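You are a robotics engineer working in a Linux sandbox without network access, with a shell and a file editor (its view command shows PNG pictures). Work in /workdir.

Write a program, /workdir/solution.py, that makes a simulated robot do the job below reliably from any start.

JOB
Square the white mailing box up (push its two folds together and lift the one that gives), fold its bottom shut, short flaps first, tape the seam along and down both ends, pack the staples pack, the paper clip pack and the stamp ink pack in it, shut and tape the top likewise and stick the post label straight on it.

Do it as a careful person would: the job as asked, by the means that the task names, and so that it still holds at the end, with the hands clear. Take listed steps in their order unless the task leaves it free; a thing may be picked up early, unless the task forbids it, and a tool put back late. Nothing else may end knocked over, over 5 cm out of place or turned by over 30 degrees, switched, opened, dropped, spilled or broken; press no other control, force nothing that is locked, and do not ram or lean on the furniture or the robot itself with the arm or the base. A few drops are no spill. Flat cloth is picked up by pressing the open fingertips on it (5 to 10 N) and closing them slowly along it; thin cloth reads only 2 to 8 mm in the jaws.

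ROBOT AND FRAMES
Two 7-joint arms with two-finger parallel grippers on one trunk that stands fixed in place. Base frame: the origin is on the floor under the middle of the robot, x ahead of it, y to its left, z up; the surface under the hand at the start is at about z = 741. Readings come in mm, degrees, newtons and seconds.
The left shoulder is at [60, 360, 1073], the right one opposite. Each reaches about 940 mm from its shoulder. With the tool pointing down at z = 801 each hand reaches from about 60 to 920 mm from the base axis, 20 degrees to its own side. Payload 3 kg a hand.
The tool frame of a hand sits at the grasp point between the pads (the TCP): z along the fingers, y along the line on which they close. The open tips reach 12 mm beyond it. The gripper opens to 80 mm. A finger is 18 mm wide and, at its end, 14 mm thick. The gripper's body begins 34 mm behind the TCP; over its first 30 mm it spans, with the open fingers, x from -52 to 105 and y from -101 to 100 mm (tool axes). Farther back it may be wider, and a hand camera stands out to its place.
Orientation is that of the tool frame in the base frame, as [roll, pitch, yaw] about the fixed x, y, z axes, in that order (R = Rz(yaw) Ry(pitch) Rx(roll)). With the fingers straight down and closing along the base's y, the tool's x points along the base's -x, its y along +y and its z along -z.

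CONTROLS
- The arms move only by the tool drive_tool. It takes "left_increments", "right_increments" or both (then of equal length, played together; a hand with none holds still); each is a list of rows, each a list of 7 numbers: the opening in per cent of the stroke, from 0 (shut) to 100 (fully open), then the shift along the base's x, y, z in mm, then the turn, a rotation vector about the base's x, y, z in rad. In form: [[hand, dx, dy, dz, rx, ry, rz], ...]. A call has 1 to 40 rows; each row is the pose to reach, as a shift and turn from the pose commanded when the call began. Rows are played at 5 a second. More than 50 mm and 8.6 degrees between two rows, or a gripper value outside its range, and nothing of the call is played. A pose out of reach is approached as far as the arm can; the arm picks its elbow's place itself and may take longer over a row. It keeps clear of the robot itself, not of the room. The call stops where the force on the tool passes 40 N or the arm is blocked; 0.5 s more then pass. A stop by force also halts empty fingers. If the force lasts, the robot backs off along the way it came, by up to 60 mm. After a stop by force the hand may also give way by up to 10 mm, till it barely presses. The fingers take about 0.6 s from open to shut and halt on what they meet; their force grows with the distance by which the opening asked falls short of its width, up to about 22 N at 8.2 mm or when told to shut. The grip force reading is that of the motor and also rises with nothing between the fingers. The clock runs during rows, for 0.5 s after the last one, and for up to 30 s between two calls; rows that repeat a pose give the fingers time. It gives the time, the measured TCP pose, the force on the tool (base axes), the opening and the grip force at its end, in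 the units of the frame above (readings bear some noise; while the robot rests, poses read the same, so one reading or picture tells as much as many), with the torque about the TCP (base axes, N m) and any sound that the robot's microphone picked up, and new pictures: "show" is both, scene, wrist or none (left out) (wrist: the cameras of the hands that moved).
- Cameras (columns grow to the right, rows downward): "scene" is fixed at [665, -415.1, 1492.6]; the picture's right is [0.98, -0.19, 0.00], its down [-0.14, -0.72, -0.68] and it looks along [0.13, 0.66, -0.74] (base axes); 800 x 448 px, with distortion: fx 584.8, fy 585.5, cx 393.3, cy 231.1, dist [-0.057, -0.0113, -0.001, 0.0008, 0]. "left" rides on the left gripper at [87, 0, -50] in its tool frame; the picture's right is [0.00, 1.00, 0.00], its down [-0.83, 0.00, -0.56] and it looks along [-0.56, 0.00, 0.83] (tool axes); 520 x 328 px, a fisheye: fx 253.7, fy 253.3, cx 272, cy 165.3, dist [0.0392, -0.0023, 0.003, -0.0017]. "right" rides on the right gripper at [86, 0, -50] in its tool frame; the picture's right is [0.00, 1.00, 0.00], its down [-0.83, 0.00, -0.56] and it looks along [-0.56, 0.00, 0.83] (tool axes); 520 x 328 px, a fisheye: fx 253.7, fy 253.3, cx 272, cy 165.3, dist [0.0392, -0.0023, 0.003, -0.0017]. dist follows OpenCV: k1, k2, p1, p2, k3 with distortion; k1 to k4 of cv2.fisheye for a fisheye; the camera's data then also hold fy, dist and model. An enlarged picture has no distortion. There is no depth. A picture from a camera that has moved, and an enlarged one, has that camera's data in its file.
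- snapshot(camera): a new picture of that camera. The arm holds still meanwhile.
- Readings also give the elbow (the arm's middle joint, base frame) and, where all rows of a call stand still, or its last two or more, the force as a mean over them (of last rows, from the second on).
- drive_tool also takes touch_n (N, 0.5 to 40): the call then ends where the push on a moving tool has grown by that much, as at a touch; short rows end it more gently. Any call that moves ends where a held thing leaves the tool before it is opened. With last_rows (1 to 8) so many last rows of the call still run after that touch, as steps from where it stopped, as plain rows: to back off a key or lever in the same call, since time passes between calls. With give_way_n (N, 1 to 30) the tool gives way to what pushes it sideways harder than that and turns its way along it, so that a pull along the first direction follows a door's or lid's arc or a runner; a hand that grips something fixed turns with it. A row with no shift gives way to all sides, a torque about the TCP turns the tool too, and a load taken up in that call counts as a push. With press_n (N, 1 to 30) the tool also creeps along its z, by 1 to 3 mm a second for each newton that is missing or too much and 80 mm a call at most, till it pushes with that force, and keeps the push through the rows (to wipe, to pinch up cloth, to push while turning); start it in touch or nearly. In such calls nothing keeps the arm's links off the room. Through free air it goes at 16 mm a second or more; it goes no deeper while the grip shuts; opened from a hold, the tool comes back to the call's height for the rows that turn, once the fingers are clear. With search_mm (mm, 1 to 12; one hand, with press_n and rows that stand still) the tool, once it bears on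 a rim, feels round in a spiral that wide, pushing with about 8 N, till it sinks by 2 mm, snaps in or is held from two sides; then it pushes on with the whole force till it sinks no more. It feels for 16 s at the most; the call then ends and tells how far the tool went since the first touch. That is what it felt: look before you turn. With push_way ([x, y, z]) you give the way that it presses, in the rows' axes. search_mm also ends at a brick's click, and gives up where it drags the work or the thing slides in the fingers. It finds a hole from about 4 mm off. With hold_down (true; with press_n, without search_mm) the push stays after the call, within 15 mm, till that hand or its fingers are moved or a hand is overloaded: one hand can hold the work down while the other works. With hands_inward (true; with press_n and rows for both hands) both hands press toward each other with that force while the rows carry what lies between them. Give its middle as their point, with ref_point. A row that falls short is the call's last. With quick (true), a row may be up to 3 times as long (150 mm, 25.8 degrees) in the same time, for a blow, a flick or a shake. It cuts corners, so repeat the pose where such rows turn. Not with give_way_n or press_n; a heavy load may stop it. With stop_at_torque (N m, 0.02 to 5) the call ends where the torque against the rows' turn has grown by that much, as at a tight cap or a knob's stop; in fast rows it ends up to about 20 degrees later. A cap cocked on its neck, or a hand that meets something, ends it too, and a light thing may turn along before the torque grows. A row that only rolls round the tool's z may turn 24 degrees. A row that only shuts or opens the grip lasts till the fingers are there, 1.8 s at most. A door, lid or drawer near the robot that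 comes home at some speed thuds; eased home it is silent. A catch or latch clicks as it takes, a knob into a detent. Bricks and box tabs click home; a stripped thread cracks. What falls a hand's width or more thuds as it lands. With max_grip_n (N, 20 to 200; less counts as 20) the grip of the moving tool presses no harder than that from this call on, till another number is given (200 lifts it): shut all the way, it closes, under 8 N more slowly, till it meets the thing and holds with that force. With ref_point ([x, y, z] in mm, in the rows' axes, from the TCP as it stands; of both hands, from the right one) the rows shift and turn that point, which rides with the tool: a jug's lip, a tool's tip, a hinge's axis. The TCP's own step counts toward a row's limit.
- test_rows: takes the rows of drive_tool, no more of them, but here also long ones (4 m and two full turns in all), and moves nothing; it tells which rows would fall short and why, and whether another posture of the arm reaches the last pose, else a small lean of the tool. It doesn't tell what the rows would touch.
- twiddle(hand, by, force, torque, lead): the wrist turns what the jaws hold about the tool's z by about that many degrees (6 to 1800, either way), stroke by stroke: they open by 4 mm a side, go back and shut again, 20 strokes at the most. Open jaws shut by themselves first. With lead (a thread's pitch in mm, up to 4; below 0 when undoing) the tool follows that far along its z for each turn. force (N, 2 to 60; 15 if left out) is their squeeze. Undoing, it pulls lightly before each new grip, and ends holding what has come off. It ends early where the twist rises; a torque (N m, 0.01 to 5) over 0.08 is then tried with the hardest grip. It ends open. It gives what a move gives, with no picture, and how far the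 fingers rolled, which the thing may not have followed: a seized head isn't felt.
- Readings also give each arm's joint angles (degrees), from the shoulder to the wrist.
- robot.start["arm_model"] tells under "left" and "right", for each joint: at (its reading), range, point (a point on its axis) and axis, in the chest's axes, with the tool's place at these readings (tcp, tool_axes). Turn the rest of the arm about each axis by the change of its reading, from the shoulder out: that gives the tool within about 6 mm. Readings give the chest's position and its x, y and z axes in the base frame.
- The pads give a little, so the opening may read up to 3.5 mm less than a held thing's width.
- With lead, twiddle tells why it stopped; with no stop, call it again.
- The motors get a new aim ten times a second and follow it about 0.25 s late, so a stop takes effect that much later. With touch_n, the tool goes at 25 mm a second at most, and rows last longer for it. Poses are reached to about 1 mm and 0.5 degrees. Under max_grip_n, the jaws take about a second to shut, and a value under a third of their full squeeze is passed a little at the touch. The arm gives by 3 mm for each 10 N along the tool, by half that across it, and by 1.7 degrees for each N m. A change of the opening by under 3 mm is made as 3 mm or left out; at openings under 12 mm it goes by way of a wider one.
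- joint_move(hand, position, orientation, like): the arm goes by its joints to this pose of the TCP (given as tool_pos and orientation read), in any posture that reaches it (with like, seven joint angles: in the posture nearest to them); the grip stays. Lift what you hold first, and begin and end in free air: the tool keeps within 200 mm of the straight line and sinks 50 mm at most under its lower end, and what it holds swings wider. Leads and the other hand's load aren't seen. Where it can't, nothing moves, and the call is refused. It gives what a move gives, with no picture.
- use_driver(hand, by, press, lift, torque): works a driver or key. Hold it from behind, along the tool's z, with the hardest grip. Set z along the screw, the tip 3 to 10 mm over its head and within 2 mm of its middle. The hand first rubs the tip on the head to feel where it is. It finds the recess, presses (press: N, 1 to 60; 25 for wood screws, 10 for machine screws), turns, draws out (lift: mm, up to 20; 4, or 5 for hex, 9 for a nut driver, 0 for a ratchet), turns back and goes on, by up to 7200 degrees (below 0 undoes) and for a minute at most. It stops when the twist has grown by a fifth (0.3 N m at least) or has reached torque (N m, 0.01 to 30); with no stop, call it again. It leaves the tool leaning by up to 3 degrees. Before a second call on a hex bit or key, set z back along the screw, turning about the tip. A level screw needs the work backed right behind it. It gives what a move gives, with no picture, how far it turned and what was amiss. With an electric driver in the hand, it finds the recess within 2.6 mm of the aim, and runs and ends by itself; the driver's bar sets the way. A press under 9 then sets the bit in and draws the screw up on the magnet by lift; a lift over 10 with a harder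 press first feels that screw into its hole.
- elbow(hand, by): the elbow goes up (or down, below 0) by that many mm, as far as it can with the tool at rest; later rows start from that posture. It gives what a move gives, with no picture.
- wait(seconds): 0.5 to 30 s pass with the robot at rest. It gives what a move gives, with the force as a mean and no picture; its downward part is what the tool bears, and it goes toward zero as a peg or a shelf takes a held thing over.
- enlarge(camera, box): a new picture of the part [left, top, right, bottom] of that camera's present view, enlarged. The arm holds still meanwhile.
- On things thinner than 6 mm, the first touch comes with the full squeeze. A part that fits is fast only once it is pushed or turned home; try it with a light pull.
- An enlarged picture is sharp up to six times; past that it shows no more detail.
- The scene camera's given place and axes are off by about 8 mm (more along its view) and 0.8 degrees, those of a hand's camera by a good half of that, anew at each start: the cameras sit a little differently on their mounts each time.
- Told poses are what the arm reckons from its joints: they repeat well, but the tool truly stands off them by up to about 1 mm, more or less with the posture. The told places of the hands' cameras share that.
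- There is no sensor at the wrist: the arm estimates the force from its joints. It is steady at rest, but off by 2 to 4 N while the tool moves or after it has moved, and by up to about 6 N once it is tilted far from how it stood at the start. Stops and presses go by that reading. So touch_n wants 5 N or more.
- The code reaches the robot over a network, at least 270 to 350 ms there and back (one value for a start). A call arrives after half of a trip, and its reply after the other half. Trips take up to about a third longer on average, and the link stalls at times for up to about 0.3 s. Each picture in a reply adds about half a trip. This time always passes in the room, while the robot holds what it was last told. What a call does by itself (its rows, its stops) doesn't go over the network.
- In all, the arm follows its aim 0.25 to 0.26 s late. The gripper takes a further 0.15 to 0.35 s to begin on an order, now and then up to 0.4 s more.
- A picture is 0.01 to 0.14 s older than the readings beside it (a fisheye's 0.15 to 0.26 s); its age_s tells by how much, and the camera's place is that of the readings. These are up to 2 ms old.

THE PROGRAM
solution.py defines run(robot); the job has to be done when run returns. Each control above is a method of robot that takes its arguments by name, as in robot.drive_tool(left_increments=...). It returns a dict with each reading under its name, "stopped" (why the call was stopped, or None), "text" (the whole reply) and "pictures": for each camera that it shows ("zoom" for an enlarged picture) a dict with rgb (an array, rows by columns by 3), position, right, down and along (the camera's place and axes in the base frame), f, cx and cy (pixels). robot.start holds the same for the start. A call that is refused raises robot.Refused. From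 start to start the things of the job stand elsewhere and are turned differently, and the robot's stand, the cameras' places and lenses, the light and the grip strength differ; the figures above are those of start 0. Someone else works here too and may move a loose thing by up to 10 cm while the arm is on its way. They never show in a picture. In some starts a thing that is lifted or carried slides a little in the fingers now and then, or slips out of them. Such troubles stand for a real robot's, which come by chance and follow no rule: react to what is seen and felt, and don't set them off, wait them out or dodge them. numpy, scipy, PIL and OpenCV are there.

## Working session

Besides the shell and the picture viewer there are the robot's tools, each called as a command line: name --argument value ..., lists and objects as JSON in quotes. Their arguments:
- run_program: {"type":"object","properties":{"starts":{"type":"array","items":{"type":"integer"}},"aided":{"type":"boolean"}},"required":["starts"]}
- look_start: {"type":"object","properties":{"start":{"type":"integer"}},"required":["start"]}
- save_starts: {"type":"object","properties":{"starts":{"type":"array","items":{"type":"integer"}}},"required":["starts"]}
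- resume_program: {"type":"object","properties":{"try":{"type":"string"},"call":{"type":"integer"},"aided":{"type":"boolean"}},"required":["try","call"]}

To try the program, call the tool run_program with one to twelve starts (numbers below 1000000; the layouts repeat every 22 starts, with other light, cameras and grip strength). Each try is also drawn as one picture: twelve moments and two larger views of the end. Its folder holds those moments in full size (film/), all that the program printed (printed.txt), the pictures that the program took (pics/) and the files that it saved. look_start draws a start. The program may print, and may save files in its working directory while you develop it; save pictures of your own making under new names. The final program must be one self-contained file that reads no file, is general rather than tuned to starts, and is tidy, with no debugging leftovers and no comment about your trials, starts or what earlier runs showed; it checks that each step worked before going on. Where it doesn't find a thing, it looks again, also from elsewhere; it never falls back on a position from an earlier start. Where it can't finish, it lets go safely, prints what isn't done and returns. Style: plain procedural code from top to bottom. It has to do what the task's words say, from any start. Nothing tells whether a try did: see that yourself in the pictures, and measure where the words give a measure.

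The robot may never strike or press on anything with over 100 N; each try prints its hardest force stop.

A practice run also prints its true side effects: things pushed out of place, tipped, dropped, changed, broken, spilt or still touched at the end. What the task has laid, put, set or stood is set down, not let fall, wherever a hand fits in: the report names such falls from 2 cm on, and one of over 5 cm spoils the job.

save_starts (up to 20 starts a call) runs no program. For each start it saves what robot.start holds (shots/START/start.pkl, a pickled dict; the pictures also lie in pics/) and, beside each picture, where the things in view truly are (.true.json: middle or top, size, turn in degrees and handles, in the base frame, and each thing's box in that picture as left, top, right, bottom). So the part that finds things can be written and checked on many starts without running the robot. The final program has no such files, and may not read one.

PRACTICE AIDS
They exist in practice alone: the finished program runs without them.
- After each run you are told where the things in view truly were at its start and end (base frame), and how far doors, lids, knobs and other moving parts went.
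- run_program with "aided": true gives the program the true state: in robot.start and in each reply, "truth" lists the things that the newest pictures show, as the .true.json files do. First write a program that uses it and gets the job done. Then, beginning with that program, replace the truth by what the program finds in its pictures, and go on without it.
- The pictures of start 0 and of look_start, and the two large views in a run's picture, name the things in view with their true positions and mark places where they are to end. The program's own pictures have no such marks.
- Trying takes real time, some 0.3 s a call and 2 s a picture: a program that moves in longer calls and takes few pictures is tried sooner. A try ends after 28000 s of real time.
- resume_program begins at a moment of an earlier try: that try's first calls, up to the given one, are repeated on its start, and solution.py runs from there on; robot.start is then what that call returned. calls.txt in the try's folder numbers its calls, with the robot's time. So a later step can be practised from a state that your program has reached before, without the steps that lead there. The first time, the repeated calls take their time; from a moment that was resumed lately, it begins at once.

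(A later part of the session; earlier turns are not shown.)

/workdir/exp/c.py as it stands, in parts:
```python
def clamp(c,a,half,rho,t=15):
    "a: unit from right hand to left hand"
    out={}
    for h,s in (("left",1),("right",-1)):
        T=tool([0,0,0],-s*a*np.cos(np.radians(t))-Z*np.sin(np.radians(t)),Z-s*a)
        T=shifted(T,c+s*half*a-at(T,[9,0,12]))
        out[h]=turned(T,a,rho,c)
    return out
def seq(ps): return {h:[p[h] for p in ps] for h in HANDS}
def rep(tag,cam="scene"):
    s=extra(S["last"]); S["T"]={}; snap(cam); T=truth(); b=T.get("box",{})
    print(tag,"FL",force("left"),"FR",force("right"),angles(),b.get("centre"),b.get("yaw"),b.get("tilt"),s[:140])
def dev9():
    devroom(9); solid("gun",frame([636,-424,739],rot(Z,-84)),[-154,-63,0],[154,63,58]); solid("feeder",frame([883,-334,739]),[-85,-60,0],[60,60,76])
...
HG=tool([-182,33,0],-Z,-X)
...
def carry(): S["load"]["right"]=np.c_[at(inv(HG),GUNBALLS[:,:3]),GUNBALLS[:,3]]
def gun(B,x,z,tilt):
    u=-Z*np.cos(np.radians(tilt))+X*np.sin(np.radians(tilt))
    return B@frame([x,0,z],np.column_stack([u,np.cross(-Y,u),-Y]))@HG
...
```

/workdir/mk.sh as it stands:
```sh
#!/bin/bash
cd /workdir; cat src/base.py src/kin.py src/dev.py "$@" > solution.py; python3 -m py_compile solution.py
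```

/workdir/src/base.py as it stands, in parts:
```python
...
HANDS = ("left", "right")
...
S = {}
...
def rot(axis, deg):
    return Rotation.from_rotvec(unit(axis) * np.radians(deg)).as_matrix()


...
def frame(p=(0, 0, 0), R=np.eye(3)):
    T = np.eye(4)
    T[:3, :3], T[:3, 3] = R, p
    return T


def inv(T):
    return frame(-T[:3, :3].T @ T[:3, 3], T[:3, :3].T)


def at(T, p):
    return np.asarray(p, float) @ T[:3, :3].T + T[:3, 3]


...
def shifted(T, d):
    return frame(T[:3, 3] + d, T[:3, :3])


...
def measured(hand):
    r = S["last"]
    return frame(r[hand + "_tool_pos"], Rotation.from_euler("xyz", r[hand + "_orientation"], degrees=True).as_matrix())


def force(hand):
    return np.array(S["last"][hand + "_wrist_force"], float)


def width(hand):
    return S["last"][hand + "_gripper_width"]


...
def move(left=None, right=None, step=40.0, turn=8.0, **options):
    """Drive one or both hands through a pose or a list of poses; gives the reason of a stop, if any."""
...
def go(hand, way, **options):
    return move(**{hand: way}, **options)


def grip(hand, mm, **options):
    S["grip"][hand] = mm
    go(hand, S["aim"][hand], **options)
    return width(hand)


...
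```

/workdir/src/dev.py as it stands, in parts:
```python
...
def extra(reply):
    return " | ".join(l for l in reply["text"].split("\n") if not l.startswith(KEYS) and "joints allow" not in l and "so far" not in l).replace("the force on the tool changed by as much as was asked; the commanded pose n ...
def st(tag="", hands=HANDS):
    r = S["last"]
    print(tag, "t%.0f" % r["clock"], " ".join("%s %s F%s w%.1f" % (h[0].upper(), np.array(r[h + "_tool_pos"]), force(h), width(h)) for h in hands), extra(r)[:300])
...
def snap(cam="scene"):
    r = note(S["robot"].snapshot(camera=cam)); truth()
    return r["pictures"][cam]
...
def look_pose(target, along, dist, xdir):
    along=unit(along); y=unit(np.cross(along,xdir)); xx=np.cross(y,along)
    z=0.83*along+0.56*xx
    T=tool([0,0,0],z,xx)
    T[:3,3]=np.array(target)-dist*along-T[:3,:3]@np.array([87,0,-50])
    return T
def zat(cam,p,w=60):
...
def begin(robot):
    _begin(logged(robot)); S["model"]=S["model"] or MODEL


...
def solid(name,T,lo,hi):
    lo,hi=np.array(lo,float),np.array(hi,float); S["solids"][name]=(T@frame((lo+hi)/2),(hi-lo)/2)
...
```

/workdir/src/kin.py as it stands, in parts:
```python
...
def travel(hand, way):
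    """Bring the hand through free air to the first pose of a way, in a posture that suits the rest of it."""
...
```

resume_program --try "036_start9" --call 148 --aided true

```text
start 9: the program ran to its end; ended at 363 s after 32 calls; force stops 0; side effects: ct box front bottom is still touched; ct gun is still touched; picture: runs/037_start9/film.png
truly, at the start (base frame, mm): white mailing box middle [712.0, 3.0, 740.0], turned -101.0 degrees; staples pack middle [779.0, 320.0, 764.0], turned -85.0 degrees; white mailing box inside top [669.0, 11.0, 817.0], turned -101.0 degrees; paper clip pack middle [869.0, 321.0, 762.0], turned -95.0 degrees; stamp ink pack middle [826.0, 226.0, 765.0], turned -1.0 degrees; post label middle [850.0, -333.0, 814.0], turned -92.0 degrees; white mailing box back bottom flap middle [597.0, -127.0, 750.0], turned to 0.0 degrees (shut 90.0, open 0.0); white mailing box back wall middle [684.0, -144.0, 750.0], turned to 178.0 degrees (shut 90.0, open 0.0); red tape gun middle [636.0, -424.0, 768.0], turned -84.0 degrees; white mailing box back top flap middle [771.0, -161.0, 750.0], turned to 0.0 degrees (shut 90.0, open 0.0); white mailing box left bottom flap middle [636.0, 54.0, 747.0], turned to 0.0 degrees (shut 90.0, open 0.0); white mailing box front bottom flap middle [625.0, 20.0, 740.0], turned to 0.0 degrees (shut 90.0, open 0.0); label feeder middle [883.0, -334.0, 776.0], turned -92.0 degrees; white mailing box left wall middle [719.0, 37.0, 747.0], turned to 2.0 degrees (shut 90.0, open 0.0); order board middle [825.0, 281.0, 743.0], turned -89.0 degrees
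truly, at the end (base frame, mm): white mailing box middle [662.0, 62.0, 865.0], turned 180.0 degrees; staples pack middle [779.0, 320.0, 764.0], turned -85.0 degrees; white mailing box inside top [662.0, -15.0, 910.0], turned 180.0 degrees; paper clip pack middle [869.0, 321.0, 762.0], turned -95.0 degrees; stamp ink pack middle [826.0, 226.0, 765.0], turned -1.0 degrees; post label middle [850.0, -333.0, 814.0], turned -92.0 degrees; white mailing box front bottom flap middle [662.0, 23.0, 915.0], turned to 90.6 degrees (shut 90.0, open 0.0); red tape gun middle [540.0, -9.0, 1042.0], turned 11.0 degrees; white mailing box left bottom flap middle [732.0, -14.0, 906.0], turned to 98.8 degrees (shut 90.0, open 0.0); white mailing box right bottom flap middle [584.0, -17.0, 906.0], turned to 98.3 degrees (shut 90.0, open 0.0); white mailing box back bottom flap middle [655.0, -54.0, 915.0], turned to 90.5 degrees (shut 90.0, open 0.0); white mailing box right wall middle [546.0, -15.0, 865.0], turned to 87.4 degrees (shut 90.0, open 0.0); white mailing box left wall middle [770.0, -15.0, 865.0], turned to 87.4 degrees (shut 90.0, open 0.0); white mailing box front top flap middle [662.0, 62.0, 776.0], turned to -0.7 degrees (shut 90.0, open 0.0); white mailing box back wall middle [655.0, -92.0, 865.0], turned to 92.6 degrees (shut 90.0, open 0.0); white mailing box right top flap middle [546.0, -15.0, 780.0], turned to -0.0 degrees (shut 90.0, open 0.0)
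truly, parts that move: white mailing box back bottom flap turns from 90 (shut) to 0 (open) degrees: 0 at the start, 0 to 90.6 on the way, 90.5 at the end; white mailing box back wall turns from 90 (shut) to 0 (open) degrees: 178 at the start, 92.6 to 178 on the way, 92.6 at the end; white mailing box back top flap turns from 90 (shut) to 0 (open) degrees: 0 at the start, 0 to 0 on the way, 0 at the end; white mailing box left bottom flap turns from 90 (shut) to 0 (open) degrees: 0 at the start, 0 to 98.8 on the way, 98.8 at the end; white mailing box front bottom flap turns from 90 (shut) to 0 (open) degrees: 0 at the start, 0 to 90.6 on the way, 90.6 at the end; white mailing box left wall turns from 90 (shut) to 0 (open) degrees: 2 at the start, 2 to 87.4 on the way, 87.4 at the end; white mailing box right bottom flap turns from 90 (shut) to 0 (open) degrees: 98.3 at the start, 98.3 to 98.3 on the way, 98.3 at the end; white mailing box right wall turns from 90 (shut) to 0 (open) degrees: 87.4 at the start, 87.4 to 87.4 on the way, 87.4 at the end
left up FL [-0.1  0.  -0.1] FR [ 2.2  2.4 14.3] babof=90.6 fbof=90.5 lbof=98.7 rbof=98.3 ftf=-0.9 rtf=-0 baw=92.6 lw=87.4 rw=87.4 [661.0, 61.0, 865.0] -180.0 90 
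travel left [ -6.5  20.6  25.2 110.1  21.5  45.7 -87.6] room 35
side FL [-8.2  1.1 28.7] FR [ 2.2  2.1 13.1] babof=90.6 fbof=90.5 lbof=98.7 rbof=98.3 ftf=-1.2 rtf=-0 baw=92.6 lw=87.4 rw=87.4 [661.0, 61.0, 865.0] -180.0 90 
[-37.9   2.6   7.8] FL [-7.7  1.2 28.3] FR [2.5 2.3 8.5] babof=90.6 fbof=90.5 lbof=98.7 rbof=98.3 ftf=-1.1 baw=92.6 lw=87.4 rw=87.4 [661.0, 61.0, 865.0] -180.0 90 heard: rip, rip, rip
[-105.8    0.6    6.3] FL [-8.   0.9 29.2] FR [2.4 1.3 4.9] babof=90.5 fbof=90.5 lbof=98.7 rbof=98.3 ftf=-1.1 baw=92.6 lw=87.4 [661.0, 61.0, 865.0] -180.0 90 heard: rip, rip, rip, rip
[-115.7    1.     7.8] FL [-7.2  1.  28.3] FR [0.4 0.9 7.4] babof=90.5 fbof=90.5 lbof=98.7 rbof=98.3 ftf=-1.1 baw=92.6 lw=87.4 rw=87.4 [661.0, 61.0, 865.0] -180.0 90 
[-116.6    1.3    6.7] FL [-6.7  1.  28. ] FR [-3.5  1.5 13.6] babof=90.5 fbof=90.5 lbof=98.7 rbof=98.3 ftf=-1.1 baw=92.6 lw=87.4 rw=87.4 [661.0, 61.0, 865.0] -180.0 90 
[-113.9    2.8  -20.6] FL [-7.2  1.2 28.5] FR [ 0.3  1.3 12.7] babof=90.5 fbof=90.5 lbof=98.7 rbof=98.3 ftf=-1.1 baw=92.6 lw=87.4 rw=87.4 [661.0, 61.0, 865.0] -180.0 90 
[-108.6    0.   -44.4] FL [-7.   1.4 28.4] FR [ 0.4  0.  17.3] babof=90.5 fbof=90.5 lbof=98.7 rbof=98.3 ftf=-0.8 baw=92.6 lw=87.4 rw=87.4 [661.0, 62.0, 865.0] -180.0 90 heard: rip
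[-106.5    2.4  -44.8] FL [-7.   2.4 28.3] FR [-1.4  0.7 20.8] babof=90.5 fbof=90.5 lbof=98.7 rbof=98.3 ftf=-0.9 baw=92.6 lw=87.4 rw=87.4 [661.0, 61.0, 865.0] -180.0 90 heard: rip
[-103.4    3.7  -43.1] FL [-6.9  2.5 28.3] FR [-2.7  1.  24.9] babof=90.5 fbof=90.5 lbof=98.7 rbof=98.3 ftf=-1 baw=92.6 lw=87.4 [661.0, 61.0, 865.0] -180.0 90 
[-101.5    3.7  -42.6] FL [-6.2  2.1 27.7] FR [-2.5  0.1 27.7] babof=90.5 fbof=90.6 lbof=98.7 ftf=-0.9 baw=92.6 lw=87.4 [662.0, 61.0, 865.0] -180.0 90 
[-99.    4.9 -42. ] FL [-6.1  2.9 27.7] FR [-2.8  0.2 32.8] babof=90.5 fbof=90.6 lbof=98.8 ftf=-0.7 baw=92.6 lw=87.4 [662.0, 62.0, 865.0] 180.0 90
```

```bash
cd /workdir && python3 tile.py -c 3 -w 520 189_left 190_left 192_left -3:; tail -32 runs/037*/calls.txt | tr '\n' ';'
```

```text
/workdir/runs/037_start9 3
149 312.7 s drive_tool;150 313.1 s snapshot;151 313.6 s snapshot;152 315.7 s drive_tool;153 319.5 s joint_move;154 320.6 s drive_tool;155 321.0 s snapshot;156 325.0 s drive_tool;157 325.4 s snapshot;158 326.0 s snapshot;159 333.9 s drive_tool;160 334.4 s snapshot;161 341.5 s drive_tool;162 341.9 s snapshot;163 343.8 s drive_tool;164 344.2 s snapshot;165 345.7 s drive_tool;166 346.2 s snapshot;167 348.4 s drive_tool;168 348.9 s snapshot;169 351.1 s drive_tool;170 351.5 s snapshot;171 354.0 s drive_tool;172 354.4 s snapshot;173 356.4 s drive_tool;174 356.8 s snapshot;175 358.8 s drive_tool;176 359.2 s snapshot;177 361.3 s drive_tool;178 361.6 s snapshot;179 362.3 s snapshot;180 362.9 s snapshot;
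```

View /workdir/v/a.png

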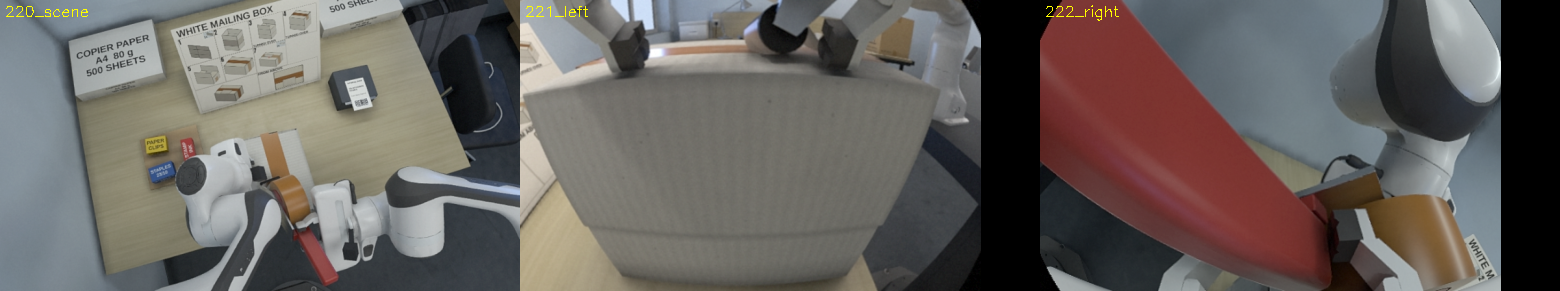

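```bash
cd /workdir
cat >> exp/c.py <<'E'
def gs(B,tag=""):
    r=S["last"]; G=inv(B)@measured("right")@inv(HG); C=inv(B)@S["aim"]["right"]@inv(HG); tl=lambda G: np.degrees(np.arctan2(G[0,0],-G[2,0]))
    print(tag,"cmd",C[:3,3],"%.0f"%tl(C),"is",G[:3,3],"%.1f"%tl(G),"F",force("right")@B[:3,:3],"T",np.round(np.array(r["right_ft_torque"])@B[:3,:3]*1000).astype(int),"w",width("right"),r["right_finger_force"],extra(r)[:80])
E
cat > exp/e13.py <<'E'
def run(robot):
    begin(robot); dev9(); S["grip"]={"left":60,"right":0}
    B=frame([658,-15,917.])
    solid("box",B,[-113,-79,-178],[113,79,0]); del S["solids"]["gun"]; carry()
    go("left",shifted(S["aim"]["left"],-14*Z),step=4); rep("hold")
    for x in (132,128,126,125,124):
        go("right",gun(B,x,-62,0),step=3); gs(B)
    for x,z in ((124,-50),(123,-50),(123,-38),(122,-38),(122,-26),(121,-26),(120,-26),(118,-26),(116,-26),(114,-26),(111,-26),(108,-26),(104,-26),(100,-26),(110,-26),(116,-26),(120,-26),(124,-26),(130,-26),(150,-26)):
        go("right",gun(B,x,z,0),step=3); gs(B)
    snap("right")
E
./mk.sh exp/c.py exp/e13.py
```

```text
(no output)
```

resume_program --try "035_start9" --call 124 --aided true

```text
start 9: the program ran to its end; ended at 321 s after 28 calls; force stops 1, the hardest at 43 N; side effects: ct box back bottom is still touched; ct box front bottom is still touched; ct gun is still touched; picture: runs/038_start9/film.png
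truly, at the start (base frame, mm): white mailing box middle [712.0, 3.0, 740.0], turned -101.0 degrees; staples pack middle [779.0, 320.0, 764.0], turned -85.0 degrees; white mailing box inside top [669.0, 11.0, 817.0], turned -101.0 degrees; paper clip pack middle [869.0, 321.0, 762.0], turned -95.0 degrees; stamp ink pack middle [826.0, 226.0, 765.0], turned -1.0 degrees; post label middle [850.0, -333.0, 814.0], turned -92.0 degrees; white mailing box back bottom flap middle [597.0, -127.0, 750.0], turned to 0.0 degrees (shut 90.0, open 0.0); white mailing box back wall middle [684.0, -144.0, 750.0], turned to 178.0 degrees (shut 90.0, open 0.0); red tape gun middle [636.0, -424.0, 768.0], turned -84.0 degrees; white mailing box back top flap middle [771.0, -161.0, 750.0], turned to 0.0 degrees (shut 90.0, open 0.0); white mailing box left bottom flap middle [636.0, 54.0, 747.0], turned to 0.0 degrees (shut 90.0, open 0.0); white mailing box front bottom flap middle [625.0, 20.0, 740.0], turned to 0.0 degrees (shut 90.0, open 0.0); label feeder middle [883.0, -334.0, 776.0], turned -92.0 degrees; white mailing box left wall middle [719.0, 37.0, 747.0], turned to 2.0 degrees (shut 90.0, open 0.0); order board middle [825.0, 281.0, 743.0], turned -89.0 degrees
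truly, at the end (base frame, mm): white mailing box middle [661.0, 61.0, 865.0], turned -180.0 degrees; staples pack middle [779.0, 320.0, 764.0], turned -85.0 degrees; white mailing box inside top [661.0, -16.0, 910.0], turned -180.0 degrees; paper clip pack middle [869.0, 321.0, 762.0], turned -95.0 degrees; stamp ink pack middle [826.0, 226.0, 765.0], turned -1.0 degrees; post label middle [850.0, -333.0, 814.0], turned -92.0 degrees; white mailing box right bottom flap middle [584.0, -18.0, 906.0], turned to 98.3 degrees (shut 90.0, open 0.0); white mailing box back bottom flap middle [655.0, -55.0, 918.0], turned to 86.5 degrees (shut 90.0, open 0.0); white mailing box front bottom flap middle [661.0, 23.0, 918.0], turned to 87.0 degrees (shut 90.0, open 0.0); red tape gun middle [858.0, -16.0, 1031.0], turned -110.0 degrees; white mailing box right wall middle [546.0, -17.0, 865.0], turned to 87.5 degrees (shut 90.0, open 0.0); white mailing box back wall middle [655.0, -93.0, 865.0], turned to 92.5 degrees (shut 90.0, open 0.0); white mailing box left bottom flap middle [732.0, -14.0, 906.0], turned to 98.7 degrees (shut 90.0, open 0.0); white mailing box right top flap middle [546.0, -17.0, 780.0], turned to -0.0 degrees (shut 90.0, open 0.0); white mailing box left wall middle [770.0, -15.0, 865.0], turned to 87.5 degrees (shut 90.0, open 0.0); white mailing box front top flap middle [661.0, 61.0, 776.0], turned to -0.5 degrees (shut 90.0, open 0.0)
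truly, parts that move: white mailing box back bottom flap turns from 90 (shut) to 0 (open) degrees: 0 at the start, 0 to 90.5 on the way, 86.5 at the end; white mailing box back wall turns from 90 (shut) to 0 (open) degrees: 178 at the start, 92.5 to 178 on the way, 92.5 at the end; white mailing box back top flap turns from 90 (shut) to 0 (open) degrees: 0 at the start, 0 to 0 on the way, 0 at the end; white mailing box left bottom flap turns from 90 (shut) to 0 (open) degrees: 0 at the start, 0 to 98.7 on the way, 98.7 at the end; white mailing box front bottom flap turns from 90 (shut) to 0 (open) degrees: 0 at the start, 0 to 90.5 on the way, 87 at the end; white mailing box left wall turns from 90 (shut) to 0 (open) degrees: 2 at the start, 2 to 87.5 on the way, 87.5 at the end; white mailing box right bottom flap turns from 90 (shut) to 0 (open) degrees: 98.3 at the start, 98.3 to 98.3 on the way, 98.3 at the end; white mailing box right wall turns from 90 (shut) to 0 (open) degrees: 87.4 at the start, 87.4 to 87.5 on the way, 87.5 at the end
80  370  260] w 22.1 42.0 
 cmd [128.   0. -62.] 0 is [128.5  -0.6 -61.4] 0.2 F [ 1.7  2.  -0.7] T [-660  390  170] w 22.1 41.8 
 cmd [126.   0. -62.] 0 is [127.6  -1.  -61.7] 0.3 F [ 2.4  1.2 -1.3] T [-560  120  200] w 22.1 42.0 
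 cmd [125.   0. -62.] 0 is [127.8  -0.9 -62.2] 0.7 F [ 4.6  1.7 -1.6] T [-530 -130  200] w 22.1 42.2 
 cmd [124.   0. -62.] 0 is [127.9  -0.9 -62.7] 0.9 F [ 4.   2.1 -1.4] T [-500 -130   60] w 22.1 42.3 
 cmd [124.   0. -50.] 0 is [127.5  -1.3 -50.4] 0.8 F [ 4.1  1.9 -1.6] T [-610 -220   90] w 22.1 41.7 
 cmd [123.   0. -50.] 0 is [127.7  -1.3 -50.1] 1.0 F [ 5.3  1.9 -0.4] T [-580 -280   30] w 22.1 42.1 
 cmd [123.   0. -38.] 0 is [127.6  -2.2 -38.5] 1.0 F [ 5.9  1.8 -0.7] T [-710 -310  310] w 22.1 42.2 heard: rip
 cmd [122.   0. -38.] 0 is [127.3  -1.9 -38.5] 1.3 F [ 6.6  1.8 -0.4] T [-600 -430  180] w 22.1 42.2 heard: rip
 cmd [122.   0. -26.] 0 is [127.4  -1.6 -27.2] 1.2 F [ 5.8  1.7 -1.8] T [-560 -350  240] w 22.1 42.0 
 cmd [121.   0. -26.] 0 is [127.   -2.  -26.9] 1.5 F [ 7.3  1.9 -1.5] T [-580 -590  260] w 22.1 41.7 
 cmd [120.   0. -26.] 0 is [126.9  -2.1 -26.6] 1.6 F [ 7.7  2.3 -1.4] T [-550 -640  250] w 22.1 42.4 
 cmd [118.   0. -26.] 0 is [125.5  -2.2 -27.3] 1.8 F [ 8.8  2.6 -0.2] T [-530 -850  280] w 22.1 41.9 
 cmd [116.   0. -26.] 0 is [124.3  -2.2 -27.2] 1.9 F [ 8.2  2.7 -1.2] T [-560 -810  240] w 22.2 41.9 
 cmd [114.   0. -26.] 0 is [122.3  -2.5 -26.8] 1.9 F [ 7.8  2.5 -1.1] T [-600 -790  150] w 22.2 41.8 
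 cmd [111.   0. -26.] 0 is [120.4  -2.3 -26.3] 2.1 F [ 7.7  2.8 -0.3] T [-650 -900  -10] w 22.4 42.0 
 cmd [108.   0. -26.] 0 is [117.4  -2.2 -26.6] 2.2 F [ 8.3  3.  -0.5] T [-440 -990   10] w 22.6 42.1 
 cmd [104.   0. -26.] 0 is [113.7  -2.2 -26.9] 2.2 F [ 9.   2.2 -0.3] T [-630 -860  120] w 22.9 41.8 
 cmd [100.   0. -26.] 0 is [109.9  -2.2 -26.6] 2.3 F [ 8.7  2.6 -0.2] T [ -520 -1030    40] w 23.4 42.0 
 cmd [110.   0. -26.] 0 is [112.6  -1.7 -26.2] 0.7 F [ 2.9  1.3 -1. ] T [-590  -20   70] w 23.0 42.0 
 cmd [116.   0. -26.] 0 is [118.5  -1.8 -25.8] 0.6 F [ 3.8  2.4 -1. ] T [-740 -270   90] w 22.6 42.0 
 cmd [120.   0. -26.] 0 is [120.8  -0.8 -25.9] 0.3 F [ 0.7  1.8 -0.1] T [-700   60 -120] w 22.2 41.7 
 cmd [124.   0. -26.] 0 is [124.3  -1.1 -25.6] 0.1 F [ 1.   2.1 -0.7] T [-490  170  -20] w 22.1 42.3 
 cmd [130.   0. -26.] 0 is [129.7  -1.2 -26.3] -0.2 F [ 1.1  2.1 -0.5] T [-600  300  210] w 22.1 41.9 
 cmd [150.   0. -26.] 0 is [149.5  -0.7 -26.4] -0.1 F [ 0.2  1.  -0.2] T [-610  380   50] w 22.1 41.7
```

```bash
cd /workdir
cat > exp/e14.py <<'E'
def run(robot):
    begin(robot); dev9(); S["grip"]={"left":80,"right":0}
    B=frame([658,-15,917.])
    solid("box",B,[-113,-79,-178],[113,79,0]); del S["solids"]["gun"]; carry()
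    S["aim"]["right"]=gun(frame([658,-13,917.]),40,5,0)
    arc=lambda a,r,t: gun(B,-113-r*np.cos(np.radians(a)),r*np.sin(np.radians(a)),t)
    for w in ([gun(B,-40,5,8)],[gun(B,-108,6,10)],[arc(90,8,12)],[arc(67,10,25)],[arc(45,11,40)],[arc(22,10,52)],[arc(0,8,58)],[gun(B,-119,-30,58)],[gun(B,-119,-60,58)],[gun(B,-119,-60,45)],[gun(B,-119,-60,38)],[gun(B,-119,-60,31)],[gun(B,-119,-60,24)]):
        go("right",w,step=5,turn=3); gs(B)
    rep(""); snap("right")
E
./mk.sh exp/c.py exp/e14.py
```

```text
(no output)
```

resume_program --try "037_start9" --call 158 --aided true

```text
start 9: the program ran to its end; ended at 362 s after 15 calls; force stops 0; side effects: ct box front bottom is still touched; ct gun is still touched; picture: runs/039_start9/film.png
truly, at the start (base frame, mm): white mailing box middle [712.0, 3.0, 740.0], turned -101.0 degrees; staples pack middle [779.0, 320.0, 764.0], turned -85.0 degrees; white mailing box inside top [669.0, 11.0, 817.0], turned -101.0 degrees; paper clip pack middle [869.0, 321.0, 762.0], turned -95.0 degrees; stamp ink pack middle [826.0, 226.0, 765.0], turned -1.0 degrees; post label middle [850.0, -333.0, 814.0], turned -92.0 degrees; white mailing box back bottom flap middle [597.0, -127.0, 750.0], turned to 0.0 degrees (shut 90.0, open 0.0); white mailing box back wall middle [684.0, -144.0, 750.0], turned to 178.0 degrees (shut 90.0, open 0.0); red tape gun middle [636.0, -424.0, 768.0], turned -84.0 degrees; white mailing box back top flap middle [771.0, -161.0, 750.0], turned to 0.0 degrees (shut 90.0, open 0.0); white mailing box left bottom flap middle [636.0, 54.0, 747.0], turned to 0.0 degrees (shut 90.0, open 0.0); white mailing box front bottom flap middle [625.0, 20.0, 740.0], turned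 to 0.0 degrees (shut 90.0, open 0.0); label feeder middle [883.0, -334.0, 776.0], turned -92.0 degrees; white mailing box left wall middle [719.0, 37.0, 747.0], turned to 2.0 degrees (shut 90.0, open 0.0); order board middle [825.0, 281.0, 743.0], turned -89.0 degrees
truly, at the end (base frame, mm): white mailing box middle [664.0, 62.0, 865.0], turned -179.0 degrees; staples pack middle [779.0, 320.0, 764.0], turned -85.0 degrees; white mailing box inside top [665.0, -15.0, 910.0], turned -179.0 degrees; paper clip pack middle [869.0, 321.0, 762.0], turned -95.0 degrees; stamp ink pack middle [826.0, 226.0, 765.0], turned -1.0 degrees; post label middle [850.0, -333.0, 814.0], turned -92.0 degrees; white mailing box front bottom flap middle [665.0, 24.0, 915.0], turned to 90.5 degrees (shut 90.0, open 0.0); red tape gun middle [517.0, -11.0, 1011.0], turned -4.0 degrees; white mailing box left bottom flap middle [737.0, -13.0, 906.0], turned to 98.7 degrees (shut 90.0, open 0.0); white mailing box back bottom flap middle [661.0, -54.0, 915.0], turned to 90.5 degrees (shut 90.0, open 0.0); white mailing box left wall middle [775.0, -14.0, 865.0], turned to 88.4 degrees (shut 90.0, open 0.0); white mailing box front top flap middle [664.0, 62.0, 776.0], turned to -0.3 degrees (shut 90.0, open 0.0); white mailing box back wall middle [662.0, -92.0, 865.0], turned to 91.6 degrees (shut 90.0, open 0.0); order board middle [825.0, 281.0, 743.0], turned -89.0 degrees; mailing box leaflet middle [1045.0, -42.0, 871.0], turned -88.0 degrees
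truly, parts that move: white mailing box back bottom flap turns from 90 (shut) to 0 (open) degrees: 0 at the start, 0 to 90.6 on the way, 90.5 at the end; white mailing box back wall turns from 90 (shut) to 0 (open) degrees: 178 at the start, 91.6 to 178 on the way, 91.6 at the end; white mailing box back top flap turns from 90 (shut) to 0 (open) degrees: 0 at the start, 0 to 0 on the way, 0 at the end; white mailing box left bottom flap turns from 90 (shut) to 0 (open) degrees: 0 at the start, 0 to 98.7 on the way, 98.7 at the end; white mailing box front bottom flap turns from 90 (shut) to 0 (open) degrees: 0 at the start, 0 to 90.5 on the way, 90.5 at the end; white mailing box left wall turns from 90 (shut) to 0 (open) degrees: 2 at the start, 2 to 88.4 on the way, 88.4 at the end; white mailing box right bottom flap turns from 90 (shut) to 0 (open) degrees: 98.3 at the start, 98.3 to 98.3 on the way, 98.3 at the end; white mailing box right wall turns from 90 (shut) to 0 (open) degrees: 87.4 at the start, 87.4 to 87.4 on the way, 87.4 at the end
 cmd [-40.   0.   5.] 8 is [-44.1   3.3  11.6] 7.1 F [ 4.1  1.5 16.6] T [-580  180  270] w 22.1 42.2 heard: rip, rip, rip, rip
 cmd [-108.    0.    6.] 10 is [-119.6    3.     7. ] 7.3 F [-2.4  1.   3.4] T [-830  950   60] w 22.1 42.4 heard: rip, rip
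 cmd [-113.    0.    8.] 12 is [-118.1    1.     8.4] 10.8 F [0.3 1.8 1.4] T [-640  510  210] w 22.1 42.0 
 cmd [-116.9    0.     9.2] 25 is [-121.4    0.6    8.5] 23.9 F [ 1.4  2.3 -0.8] T [-480  440  230] w 22.1 42.0 
 cmd [-120.8    0.     7.8] 40 is [-124.5    1.1    6.6] 39.0 F [1.3 0.1 0.4] T [-640  360  190] w 22.1 42.3 
 cmd [-122.3    0.     3.7] 52 is [-125.3    0.8    2.1] 51.1 F [ 1.   1.6 -1.6] T [-450  550  200] w 22.1 42.3 
 cmd [-121.    0.    0.] 58 is [-125.2    1.8   -3.1] 56.6 F [0.4 1.9 0.3] T [-620  620  200] w 22.1 42.1 
 cmd [-119.    0.  -30.] 58 is [-125.4    1.5  -34. ] 56.3 F [-2.4  1.8  0.5] T [-700 1020  210] w 22.1 41.4 heard: rip
 cmd [-119.    0.  -60.] 58 is [-125.     1.   -63.5] 56.3 F [-3.4  2.6  1.1] T [-670 1080   30] w 22.1 42.1 heard: rip
 cmd [-119.    0.  -60.] 45 is [-124.7    2.2  -63. ] 43.6 F [-2.9  2.8  0.7] T [-740 1030  -60] w 22.1 42.1 
 cmd [-119.    0.  -60.] 38 is [-127.3    1.1  -61.6] 36.3 F [-8.3  1.5  3.8] T [-760 1080 -300] w 22.1 41.5 heard: snap
 cmd [-119.    0.  -60.] 31 is [-131.2    4.1  -59. ] 28.8 F [-11.8   2.7   9.1] T [-610 1220 -220] w 22.2 42.1 
 cmd [-119.    0.  -60.] 24 is [-132.1    5.6  -55.2] 22.1 F [-16.9   1.9  19.6] T [-1000  1330   -20] w 22.7 42.5 
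 FL [ 1.8  0.4 25.1] FR [-16.9   1.9  19.6] babof=90.5 fbof=90.5 lbof=98.7 ftf=-0.3 baw=91.7 lw=88.3 [664.0, 62.0, 865.0] -179.0 90
```

```bash
cd /workdir
cat > exp/e15.py <<'E'
def run(robot):
    begin(robot); dev9(); S["grip"]={"left":80,"right":0}
    B=frame([658,-15,917.])
    solid("box",B,[-113,-79,-178],[113,79,0]); del S["solids"]["gun"]; carry()
    go("right",[gun(B,-160,-60,40)],step=8); gs(B)
    go("right",[gun(B,-160,20,20),shifted(gun(B,-100,20,20),-280*Y)]); gs(B)
    go("left",shifted(S["aim"]["left"],60*Z),step=10); rep("free"); zat("scene",B[:3,3],90)
    for p,d,x in (([-113,0,-20],[1,-0.5,-0.5],Z),([113,0,-20],[-0.55,-1,-0.5],Z),([0,0,0],[0.3,-0.1,-1],-X)):
        travel("left",look_pose(at(B,p),d,230,x)); snap("left")
E
./mk.sh exp/c.py exp/e15.py
```

```text
(no output)
```

resume_program --try "039_start9" --call 169 --aided true

```text
start 9: the program crashed; ended at 375 s after 11 calls; force stops 0; side effects: ct gun is still touched; picture: runs/040_start9/film.png
truly, at the start (base frame, mm): white mailing box middle [712.0, 3.0, 740.0], turned -101.0 degrees; staples pack middle [779.0, 320.0, 764.0], turned -85.0 degrees; white mailing box inside top [669.0, 11.0, 817.0], turned -101.0 degrees; paper clip pack middle [869.0, 321.0, 762.0], turned -95.0 degrees; stamp ink pack middle [826.0, 226.0, 765.0], turned -1.0 degrees; post label middle [850.0, -333.0, 814.0], turned -92.0 degrees; white mailing box back bottom flap middle [597.0, -127.0, 750.0], turned to 0.0 degrees (shut 90.0, open 0.0); white mailing box back wall middle [684.0, -144.0, 750.0], turned to 178.0 degrees (shut 90.0, open 0.0); red tape gun middle [636.0, -424.0, 768.0], turned -84.0 degrees; white mailing box back top flap middle [771.0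, -161.0, 750.0], turned to 0.0 degrees (shut 90.0, open 0.0); white mailing box left bottom flap middle [636.0, 54.0, 747.0], turned to 0.0 degrees (shut 90.0, open 0.0); white mailing box front bottom flap middle [625.0, 20.0, 740.0], turned to 0.0 degrees (shut 90.0, open 0.0); label feeder middle [883.0, -334.0, 776.0], turned -92.0 degrees; white mailing box left wall middle [719.0, 37.0, 747.0], turned to 2.0 degrees (shut 90.0, open 0.0); order board middle [825.0, 281.0, 743.0], turned -89.0 degrees
truly, at the end (base frame, mm): white mailing box middle [662.0, 63.0, 865.0], turned -180.0 degrees; staples pack middle [779.0, 320.0, 764.0], turned -85.0 degrees; white mailing box inside top [663.0, -14.0, 910.0], turned -180.0 degrees; paper clip pack middle [869.0, 321.0, 762.0], turned -95.0 degrees; stamp ink pack middle [826.0, 226.0, 765.0], turned -1.0 degrees; post label middle [850.0, -333.0, 814.0], turned -92.0 degrees; red tape gun middle [560.0, -295.0, 1086.0], turned 0.0 degrees; white mailing box right wall middle [547.0, -15.0, 865.0], turned to 87.4 degrees (shut 90.0, open 0.0); white mailing box right bottom flap middle [585.0, -16.0, 906.0], turned to 98.3 degrees (shut 90.0, open 0.0); white mailing box right top flap middle [547.0, -14.0, 780.0], turned to -0.0 degrees (shut 90.0, open 0.0); white mailing box front bottom flap middle [662.0, 24.0, 915.0], turned to 90.5 degrees (shut 90.0, open 0.0); white mailing box back bottom flap middle [656.0, -53.0, 916.0], turned to 90.5 degrees (shut 90.0, open 0.0); white mailing box front top flap middle [662.0, 62.0, 776.0], turned to 0.2 degrees (shut 90.0, open 0.0); white mailing box back wall middle [656.0, -91.0, 865.0], turned to 92.6 degrees (shut 90.0, open 0.0); white mailing box left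 bottom flap middle [733.0, -12.0, 906.0], turned to 98.7 degrees (shut 90.0, open 0.0); white mailing box left wall middle [771.0, -14.0, 865.0], turned to 87.4 degrees (shut 90.0, open 0.0)
truly, parts that move: white mailing box back bottom flap turns from 90 (shut) to 0 (open) degrees: 0 at the start, 0 to 90.6 on the way, 90.5 at the end; white mailing box back wall turns from 90 (shut) to 0 (open) degrees: 178 at the start, 92.6 to 178 on the way, 92.6 at the end; white mailing box back top flap turns from 90 (shut) to 0 (open) degrees: 0 at the start, 0 to 0 on the way, 0 at the end; white mailing box left bottom flap turns from 90 (shut) to 0 (open) degrees: 0 at the start, 0 to 98.7 on the way, 98.7 at the end; white mailing box front bottom flap turns from 90 (shut) to 0 (open) degrees: 0 at the start, 0 to 90.5 on the way, 90.5 at the end; white mailing box left wall turns from 90 (shut) to 0 (open) degrees: 2 at the start, 2 to 87.4 on the way, 87.4 at the end; white mailing box right bottom flap turns from 90 (shut) to 0 (open) degrees: 98.3 at the start, 98.3 to 98.3 on the way, 98.3 at the end; white mailing box right wall turns from 90 (shut) to 0 (open) degrees: 87.4 at the start, 87.4 to 87.4 on the way, 87.4 at the end
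 cmd [-160.   -0.  -60.] 40 is [-156.2    0.3  -60.1] 40.4 F [ 2.1  1.8 -0.8] T [-640  460  170] w 22.1 41.9 
 cmd [-100. -280.   20.] 20 is [ -95.4 -280.6   19.7] 20.8 F [ 0.1  1.6 -0.4] T [-670  400   90] w 22.1 42.4 
free FL [ 0.6  0.5 -0.8] FR [ 0.3  1.6 -0.2] babof=90.5 fbof=90.5 lbof=98.7 rbof=98.3 ftf=0.2 rtf=-0 baw=92.6 lw=87.4 rw=87.4 [662.0, 63.0, 865.0] -180.0 90 
travel left [ -51.7  -46.5  120.9  156.6 -131.    72.6   27.8] room 17
travel left [ 22.9  82.9 -46.4  55.3 144.9 136.8  66.3] room -88
Traceback (most recent call last):
  File "solution.py", line 404, in run
    travel("left",look_pose(at(B,p),d,230,x)); snap("left")
    ~~~~~~^^^^^^^^^^^^^^^^^^^^^^^^^^^^^^^^^^^
  File "solution.py", line 287, in travel
    raise Trouble("the %s arm cannot reach its work" % hand)
<run_path>.Trouble: the left arm cannot reach its work
```

```bash
cd /workdir && python3 tile.py -c 2 -w 700 -4:; tail -1 runs/040*/calls.txt
```

```text
/workdir/runs/040_start9 4
180 374.2 s snapshot
```

View /workdir/v/a.png

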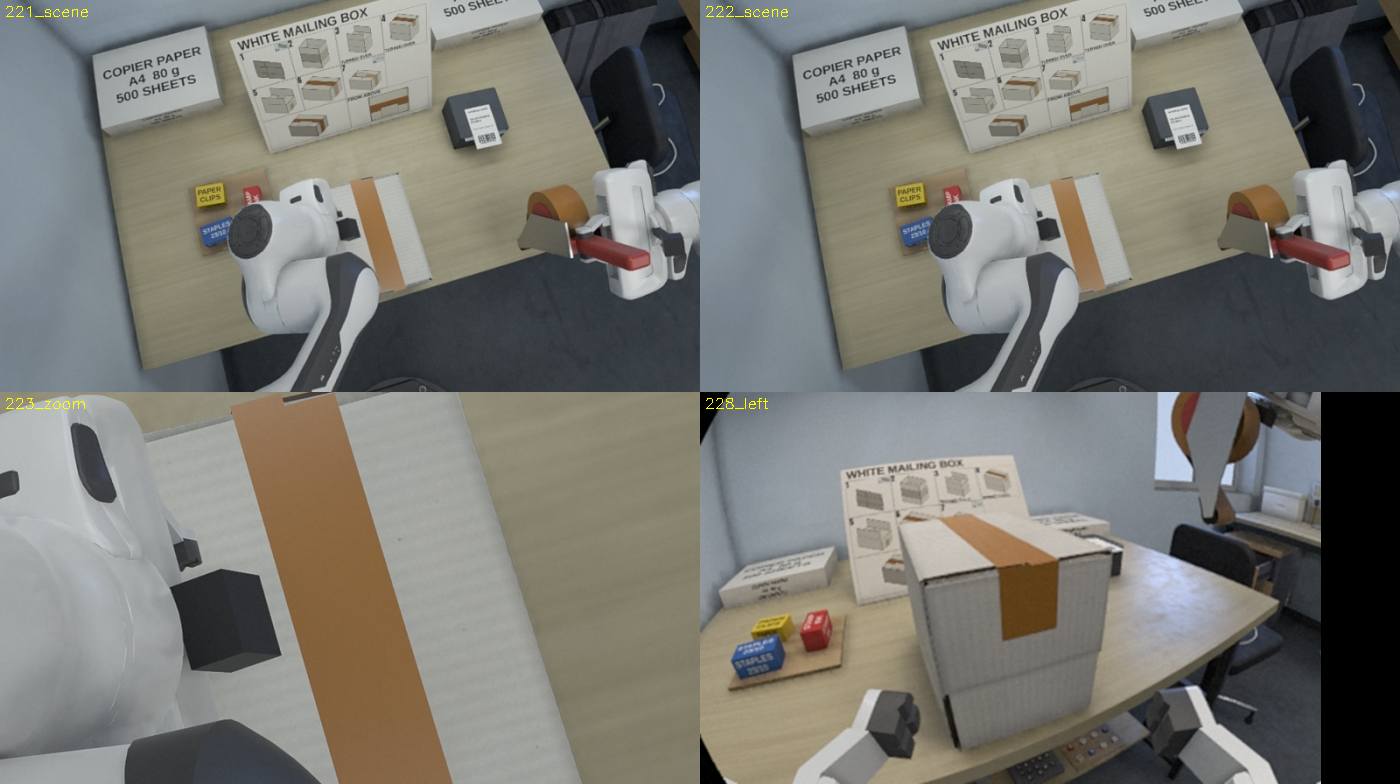

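```bash
cd /workdir
cat > exp/e16.py <<'E'
def run(robot):
    begin(robot); dev9(); S["grip"]={"left":80,"right":0}
    zt=739.3; B=frame([659,-14,917.])
    solid("box",B,[-113,-79,-178],[113,79,0]); g=S["solids"].pop("gun"); carry()
    G=frame([636,-424,768],rot(Z,-84))@frame([141.5,-50.5,0])
    travel("right",[shifted(G@HG,100*Z),G@HG]); go("right",[shifted(G@HG,20*Z)],step=20); go("right",shifted(G@HG,0*Z),step=5); st(); grip("right",45); S["load"]={}
    go("right",shifted(G@HG,120*Z)); S["solids"]["gun"]=g
    S["grip"]={"left":60,"right":60}; move(left=S["aim"]["left"],right=S["aim"]["right"])
    for c0,c1,r0,lo,hi in (([659,-14,126],[680,-14,114],-45,[-113,-79,-126],[113,79,52]),([657,-14,114],[650,-14,75],-60,[-103,-79,-113],[75,79,113])):
        c0,c1=np.array(c0,float),np.array(c1,float); c=c0+zt*Z
        solid("box",frame(c),lo,hi)
        P=lambda g,up: np.r_[(c0+(c1-c0)*g/90)[:2],zt+up+c0[2]*np.cos(np.radians(g))+c1[2]*np.sin(np.radians(g))]
        pre=[clamp(c+40*Z,Y,135,r0),clamp(c,Y,100,r0)]
        roll=[clamp(P(g,6),Y,73.5,g+r0) for g in range(0,95,5)]+[clamp(P(90,0),Y,73.5,r0+90)]
        post=[clamp(P(90,0),Y,100,r0+90),clamp(P(90,40),Y,135,r0+90)]
        for h in HANDS[::-1]: travel(h,seq(pre+roll+post)[h])
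        move(**pre[1],step=20)
        move(**clamp(c,Y,73.5,r0),step=5); rep("clamp")
        move(**seq(roll),step=15,turn=6); rep(90)
        move(**post[0],step=5); move(**post[1]); rep("rel")
E
./mk.sh exp/c.py exp/e16.py; sed -n 170,176p runs/040*/calls.txt
```

```text
170 358.8 s drive_tool
171 362.1 s drive_tool
172 364.2 s drive_tool
173 364.6 s snapshot
174 365.2 s snapshot
175 365.7 s enlarge
176 368.2 s joint_move
```

resume_program --try "040_start9" --call 173 --aided true

```text
start 9: the program ran to its end; ended at 432 s after 36 calls; force stops 0; side effects: none; picture: runs/041_start9/film.png
truly, at the start (base frame, mm): white mailing box middle [712.0, 3.0, 740.0], turned -101.0 degrees; staples pack middle [779.0, 320.0, 764.0], turned -85.0 degrees; white mailing box inside top [669.0, 11.0, 817.0], turned -101.0 degrees; paper clip pack middle [869.0, 321.0, 762.0], turned -95.0 degrees; stamp ink pack middle [826.0, 226.0, 765.0], turned -1.0 degrees; post label middle [850.0, -333.0, 814.0], turned -92.0 degrees; white mailing box back bottom flap middle [597.0, -127.0, 750.0], turned to 0.0 degrees (shut 90.0, open 0.0); white mailing box back wall middle [684.0, -144.0, 750.0], turned to 178.0 degrees (shut 90.0, open 0.0); red tape gun middle [636.0, -424.0, 768.0], turned -84.0 degrees; white mailing box back top flap middle [771.0, -161.0, 750.0], turned to 0.0 degrees (shut 90.0, open 0.0); white mailing box left bottom flap middle [636.0, 54.0, 747.0], turned to 0.0 degrees (shut 90.0, open 0.0); white mailing box front bottom flap middle [625.0, 20.0, 740.0], turned to 0.0 degrees (shut 90.0, open 0.0); label feeder middle [883.0, -334.0, 776.0], turned -92.0 degrees; white mailing box left wall middle [719.0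, 37.0, 747.0], turned to 2.0 degrees (shut 90.0, open 0.0); order board middle [825.0, 281.0, 743.0], turned -89.0 degrees
truly, at the end (base frame, mm): white mailing box middle [647.0, 62.0, 791.0], turned -2.0 degrees; staples pack middle [779.0, 320.0, 764.0], turned -85.0 degrees; white mailing box inside top [645.0, -14.0, 746.0], turned -2.0 degrees; paper clip pack middle [869.0, 321.0, 762.0], turned -95.0 degrees; stamp ink pack middle [826.0, 226.0, 765.0], turned -1.0 degrees; post label middle [850.0, -333.0, 814.0], turned -92.0 degrees; white mailing box back top flap middle [650.0, -91.0, 880.0], turned to 0.9 degrees (shut 90.0, open 0.0); white mailing box front top flap middle [647.0, 62.0, 880.0], turned to 0.2 degrees (shut 90.0, open 0.0); white mailing box back wall middle [650.0, -91.0, 791.0], turned to 92.5 degrees (shut 90.0, open 0.0); white mailing box back bottom flap middle [651.0, -53.0, 741.0], turned to 90.4 degrees (shut 90.0, open 0.0); white mailing box front bottom flap middle [646.0, 24.0, 741.0], turned to 90.5 degrees (shut 90.0, open 0.0); white mailing box left top flap middle [537.0, -11.0, 876.0], turned to 0.1 degrees (shut 90.0, open 0.0); white mailing box right top flap middle [760.0, -17.0, 876.0], turned to 0.0 degrees (shut 90.0, open 0.0); white mailing box left bottom flap middle [575.0, -11.0, 749.0], turned to 96.4 degrees (shut 90.0, open 0.0); white mailing box right bottom flap middle [722.0, -18.0, 748.0], turned to 95.8 degrees (shut 90.0, open 0.0); white mailing box left wall middle [537.0, -11.0, 791.0], turned to 87.5 degrees (shut 90.0, open 0.0)
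truly, parts that move: white mailing box back bottom flap turns from 90 (shut) to 0 (open) degrees: 0 at the start, 0 to 90.5 on the way, 90.4 at the end; white mailing box back wall turns from 90 (shut) to 0 (open) degrees: 178 at the start, 92.5 to 178 on the way, 92.5 at the end; white mailing box back top flap turns from 90 (shut) to 0 (open) degrees: 0 at the start, 0 to 0.9 on the way, 0.9 at the end; white mailing box left bottom flap turns from 90 (shut) to 0 (open) degrees: 0 at the start, 0 to 98.7 on the way, 96.4 at the end; white mailing box front bottom flap turns from 90 (shut) to 0 (open) degrees: 0 at the start, 0 to 90.5 on the way, 90.5 at the end; white mailing box left wall turns from 90 (shut) to 0 (open) degrees: 2 at the start, 2 to 87.5 on the way, 87.5 at the end; white mailing box right bottom flap turns from 90 (shut) to 0 (open) degrees: 98.3 at the start, 95.8 to 98.3 on the way, 95.8 at the end; white mailing box right wall turns from 90 (shut) to 0 (open) degrees: 87.4 at the start, 87.4 to 87.5 on the way, 87.5 at the end
travel right [-119.   -43.3  114.6  122.5   53.5   50.8   46.6] room 36
 t375 L [658.   55.3 977.8] F[ 0.5 -0.6  0.1] w80.0 R [ 613.9 -385.   767.9] F[-0.2 -0.2 -2.5] w22.1 
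travel right [-20.3  36.5  25.2 113.7  85.7  62.8 -12.9] room 25
travel left [ 10.   33.9  -5.4 113.4  99.5  74.8 -12.5] room 34
route [[ -8.   24.8  27.2 102.4  22.5  49.6 -77.5]
 [  9.6  30.8  -8.7 114.8  88.6  78.7  -1.6]] free 48 ends 48
clamp FL [0.6 9.8 1.6] FR [ 0.1 -7.7  7.2] babof=90.5 fbof=90.5 lbof=98.7 rbof=98.3 ftf=0.2 rtf=-0 baw=92.6 lw=87.4 rw=87.4 [663.0, 63.0, 865.0] -180.0 90 
90 FL [0.1 8.3 5.6] FR [-1.8 -9.6  8.1] babof=90.5 fbof=90.5 batf=0.9 ftf=0.2 ltf=0 rtf=-0 baw=92.6 lw=87.4 rw=87.4 [681.0, 62.0, 852.0] -89.0 91 
rel FL [ 1.3  0.5 -0.6] FR [0.4 2.8 3.1] babof=90.5 fbof=90.5 batf=0.9 ftf=0.2 ltf=0 rtf=0 baw=92.6 lw=87.4 rw=87.4 [681.0, 63.0, 852.0] -91.0 93 
travel right [  2.7  35.3  -0.9 114.5  99.6  76.5 -30.7] room 17
travel left [  9.9  35.6  -5.5 114.1 103.9  77.  -30.4] room 40
clamp FL [-2.1 12.   4.2] FR [ 3.  -8.3  5.4] babof=90.5 fbof=90.5 batf=0.9 ftf=0.2 ltf=0.1 rtf=0 baw=92.6 lw=87.4 rw=87.4 [682.0, 63.0, 852.0] -92.0 92 
90 FL [-3.8  9.4  5.9] FR [ 5.1 -7.3  2.3] babof=90.4 fbof=90.5 lbof=96.5 rbof=95.9 batf=0.9 ftf=0.2 ltf=0.1 baw=92.6 lw=87.5 rw=87.5 [648.0, 61.0, 791.0] -1.0 90 
rel FL [1.  0.2 0.3] FR [0.1 2.4 4.1] babof=90.4 fbof=90.5 lbof=96.4 rbof=95.8 batf=0.9 ftf=0.2 ltf=0.1 rtf=0 baw=92.5 lw=87.5 [647.0, 62.0, 791.0] -2.0 90
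```

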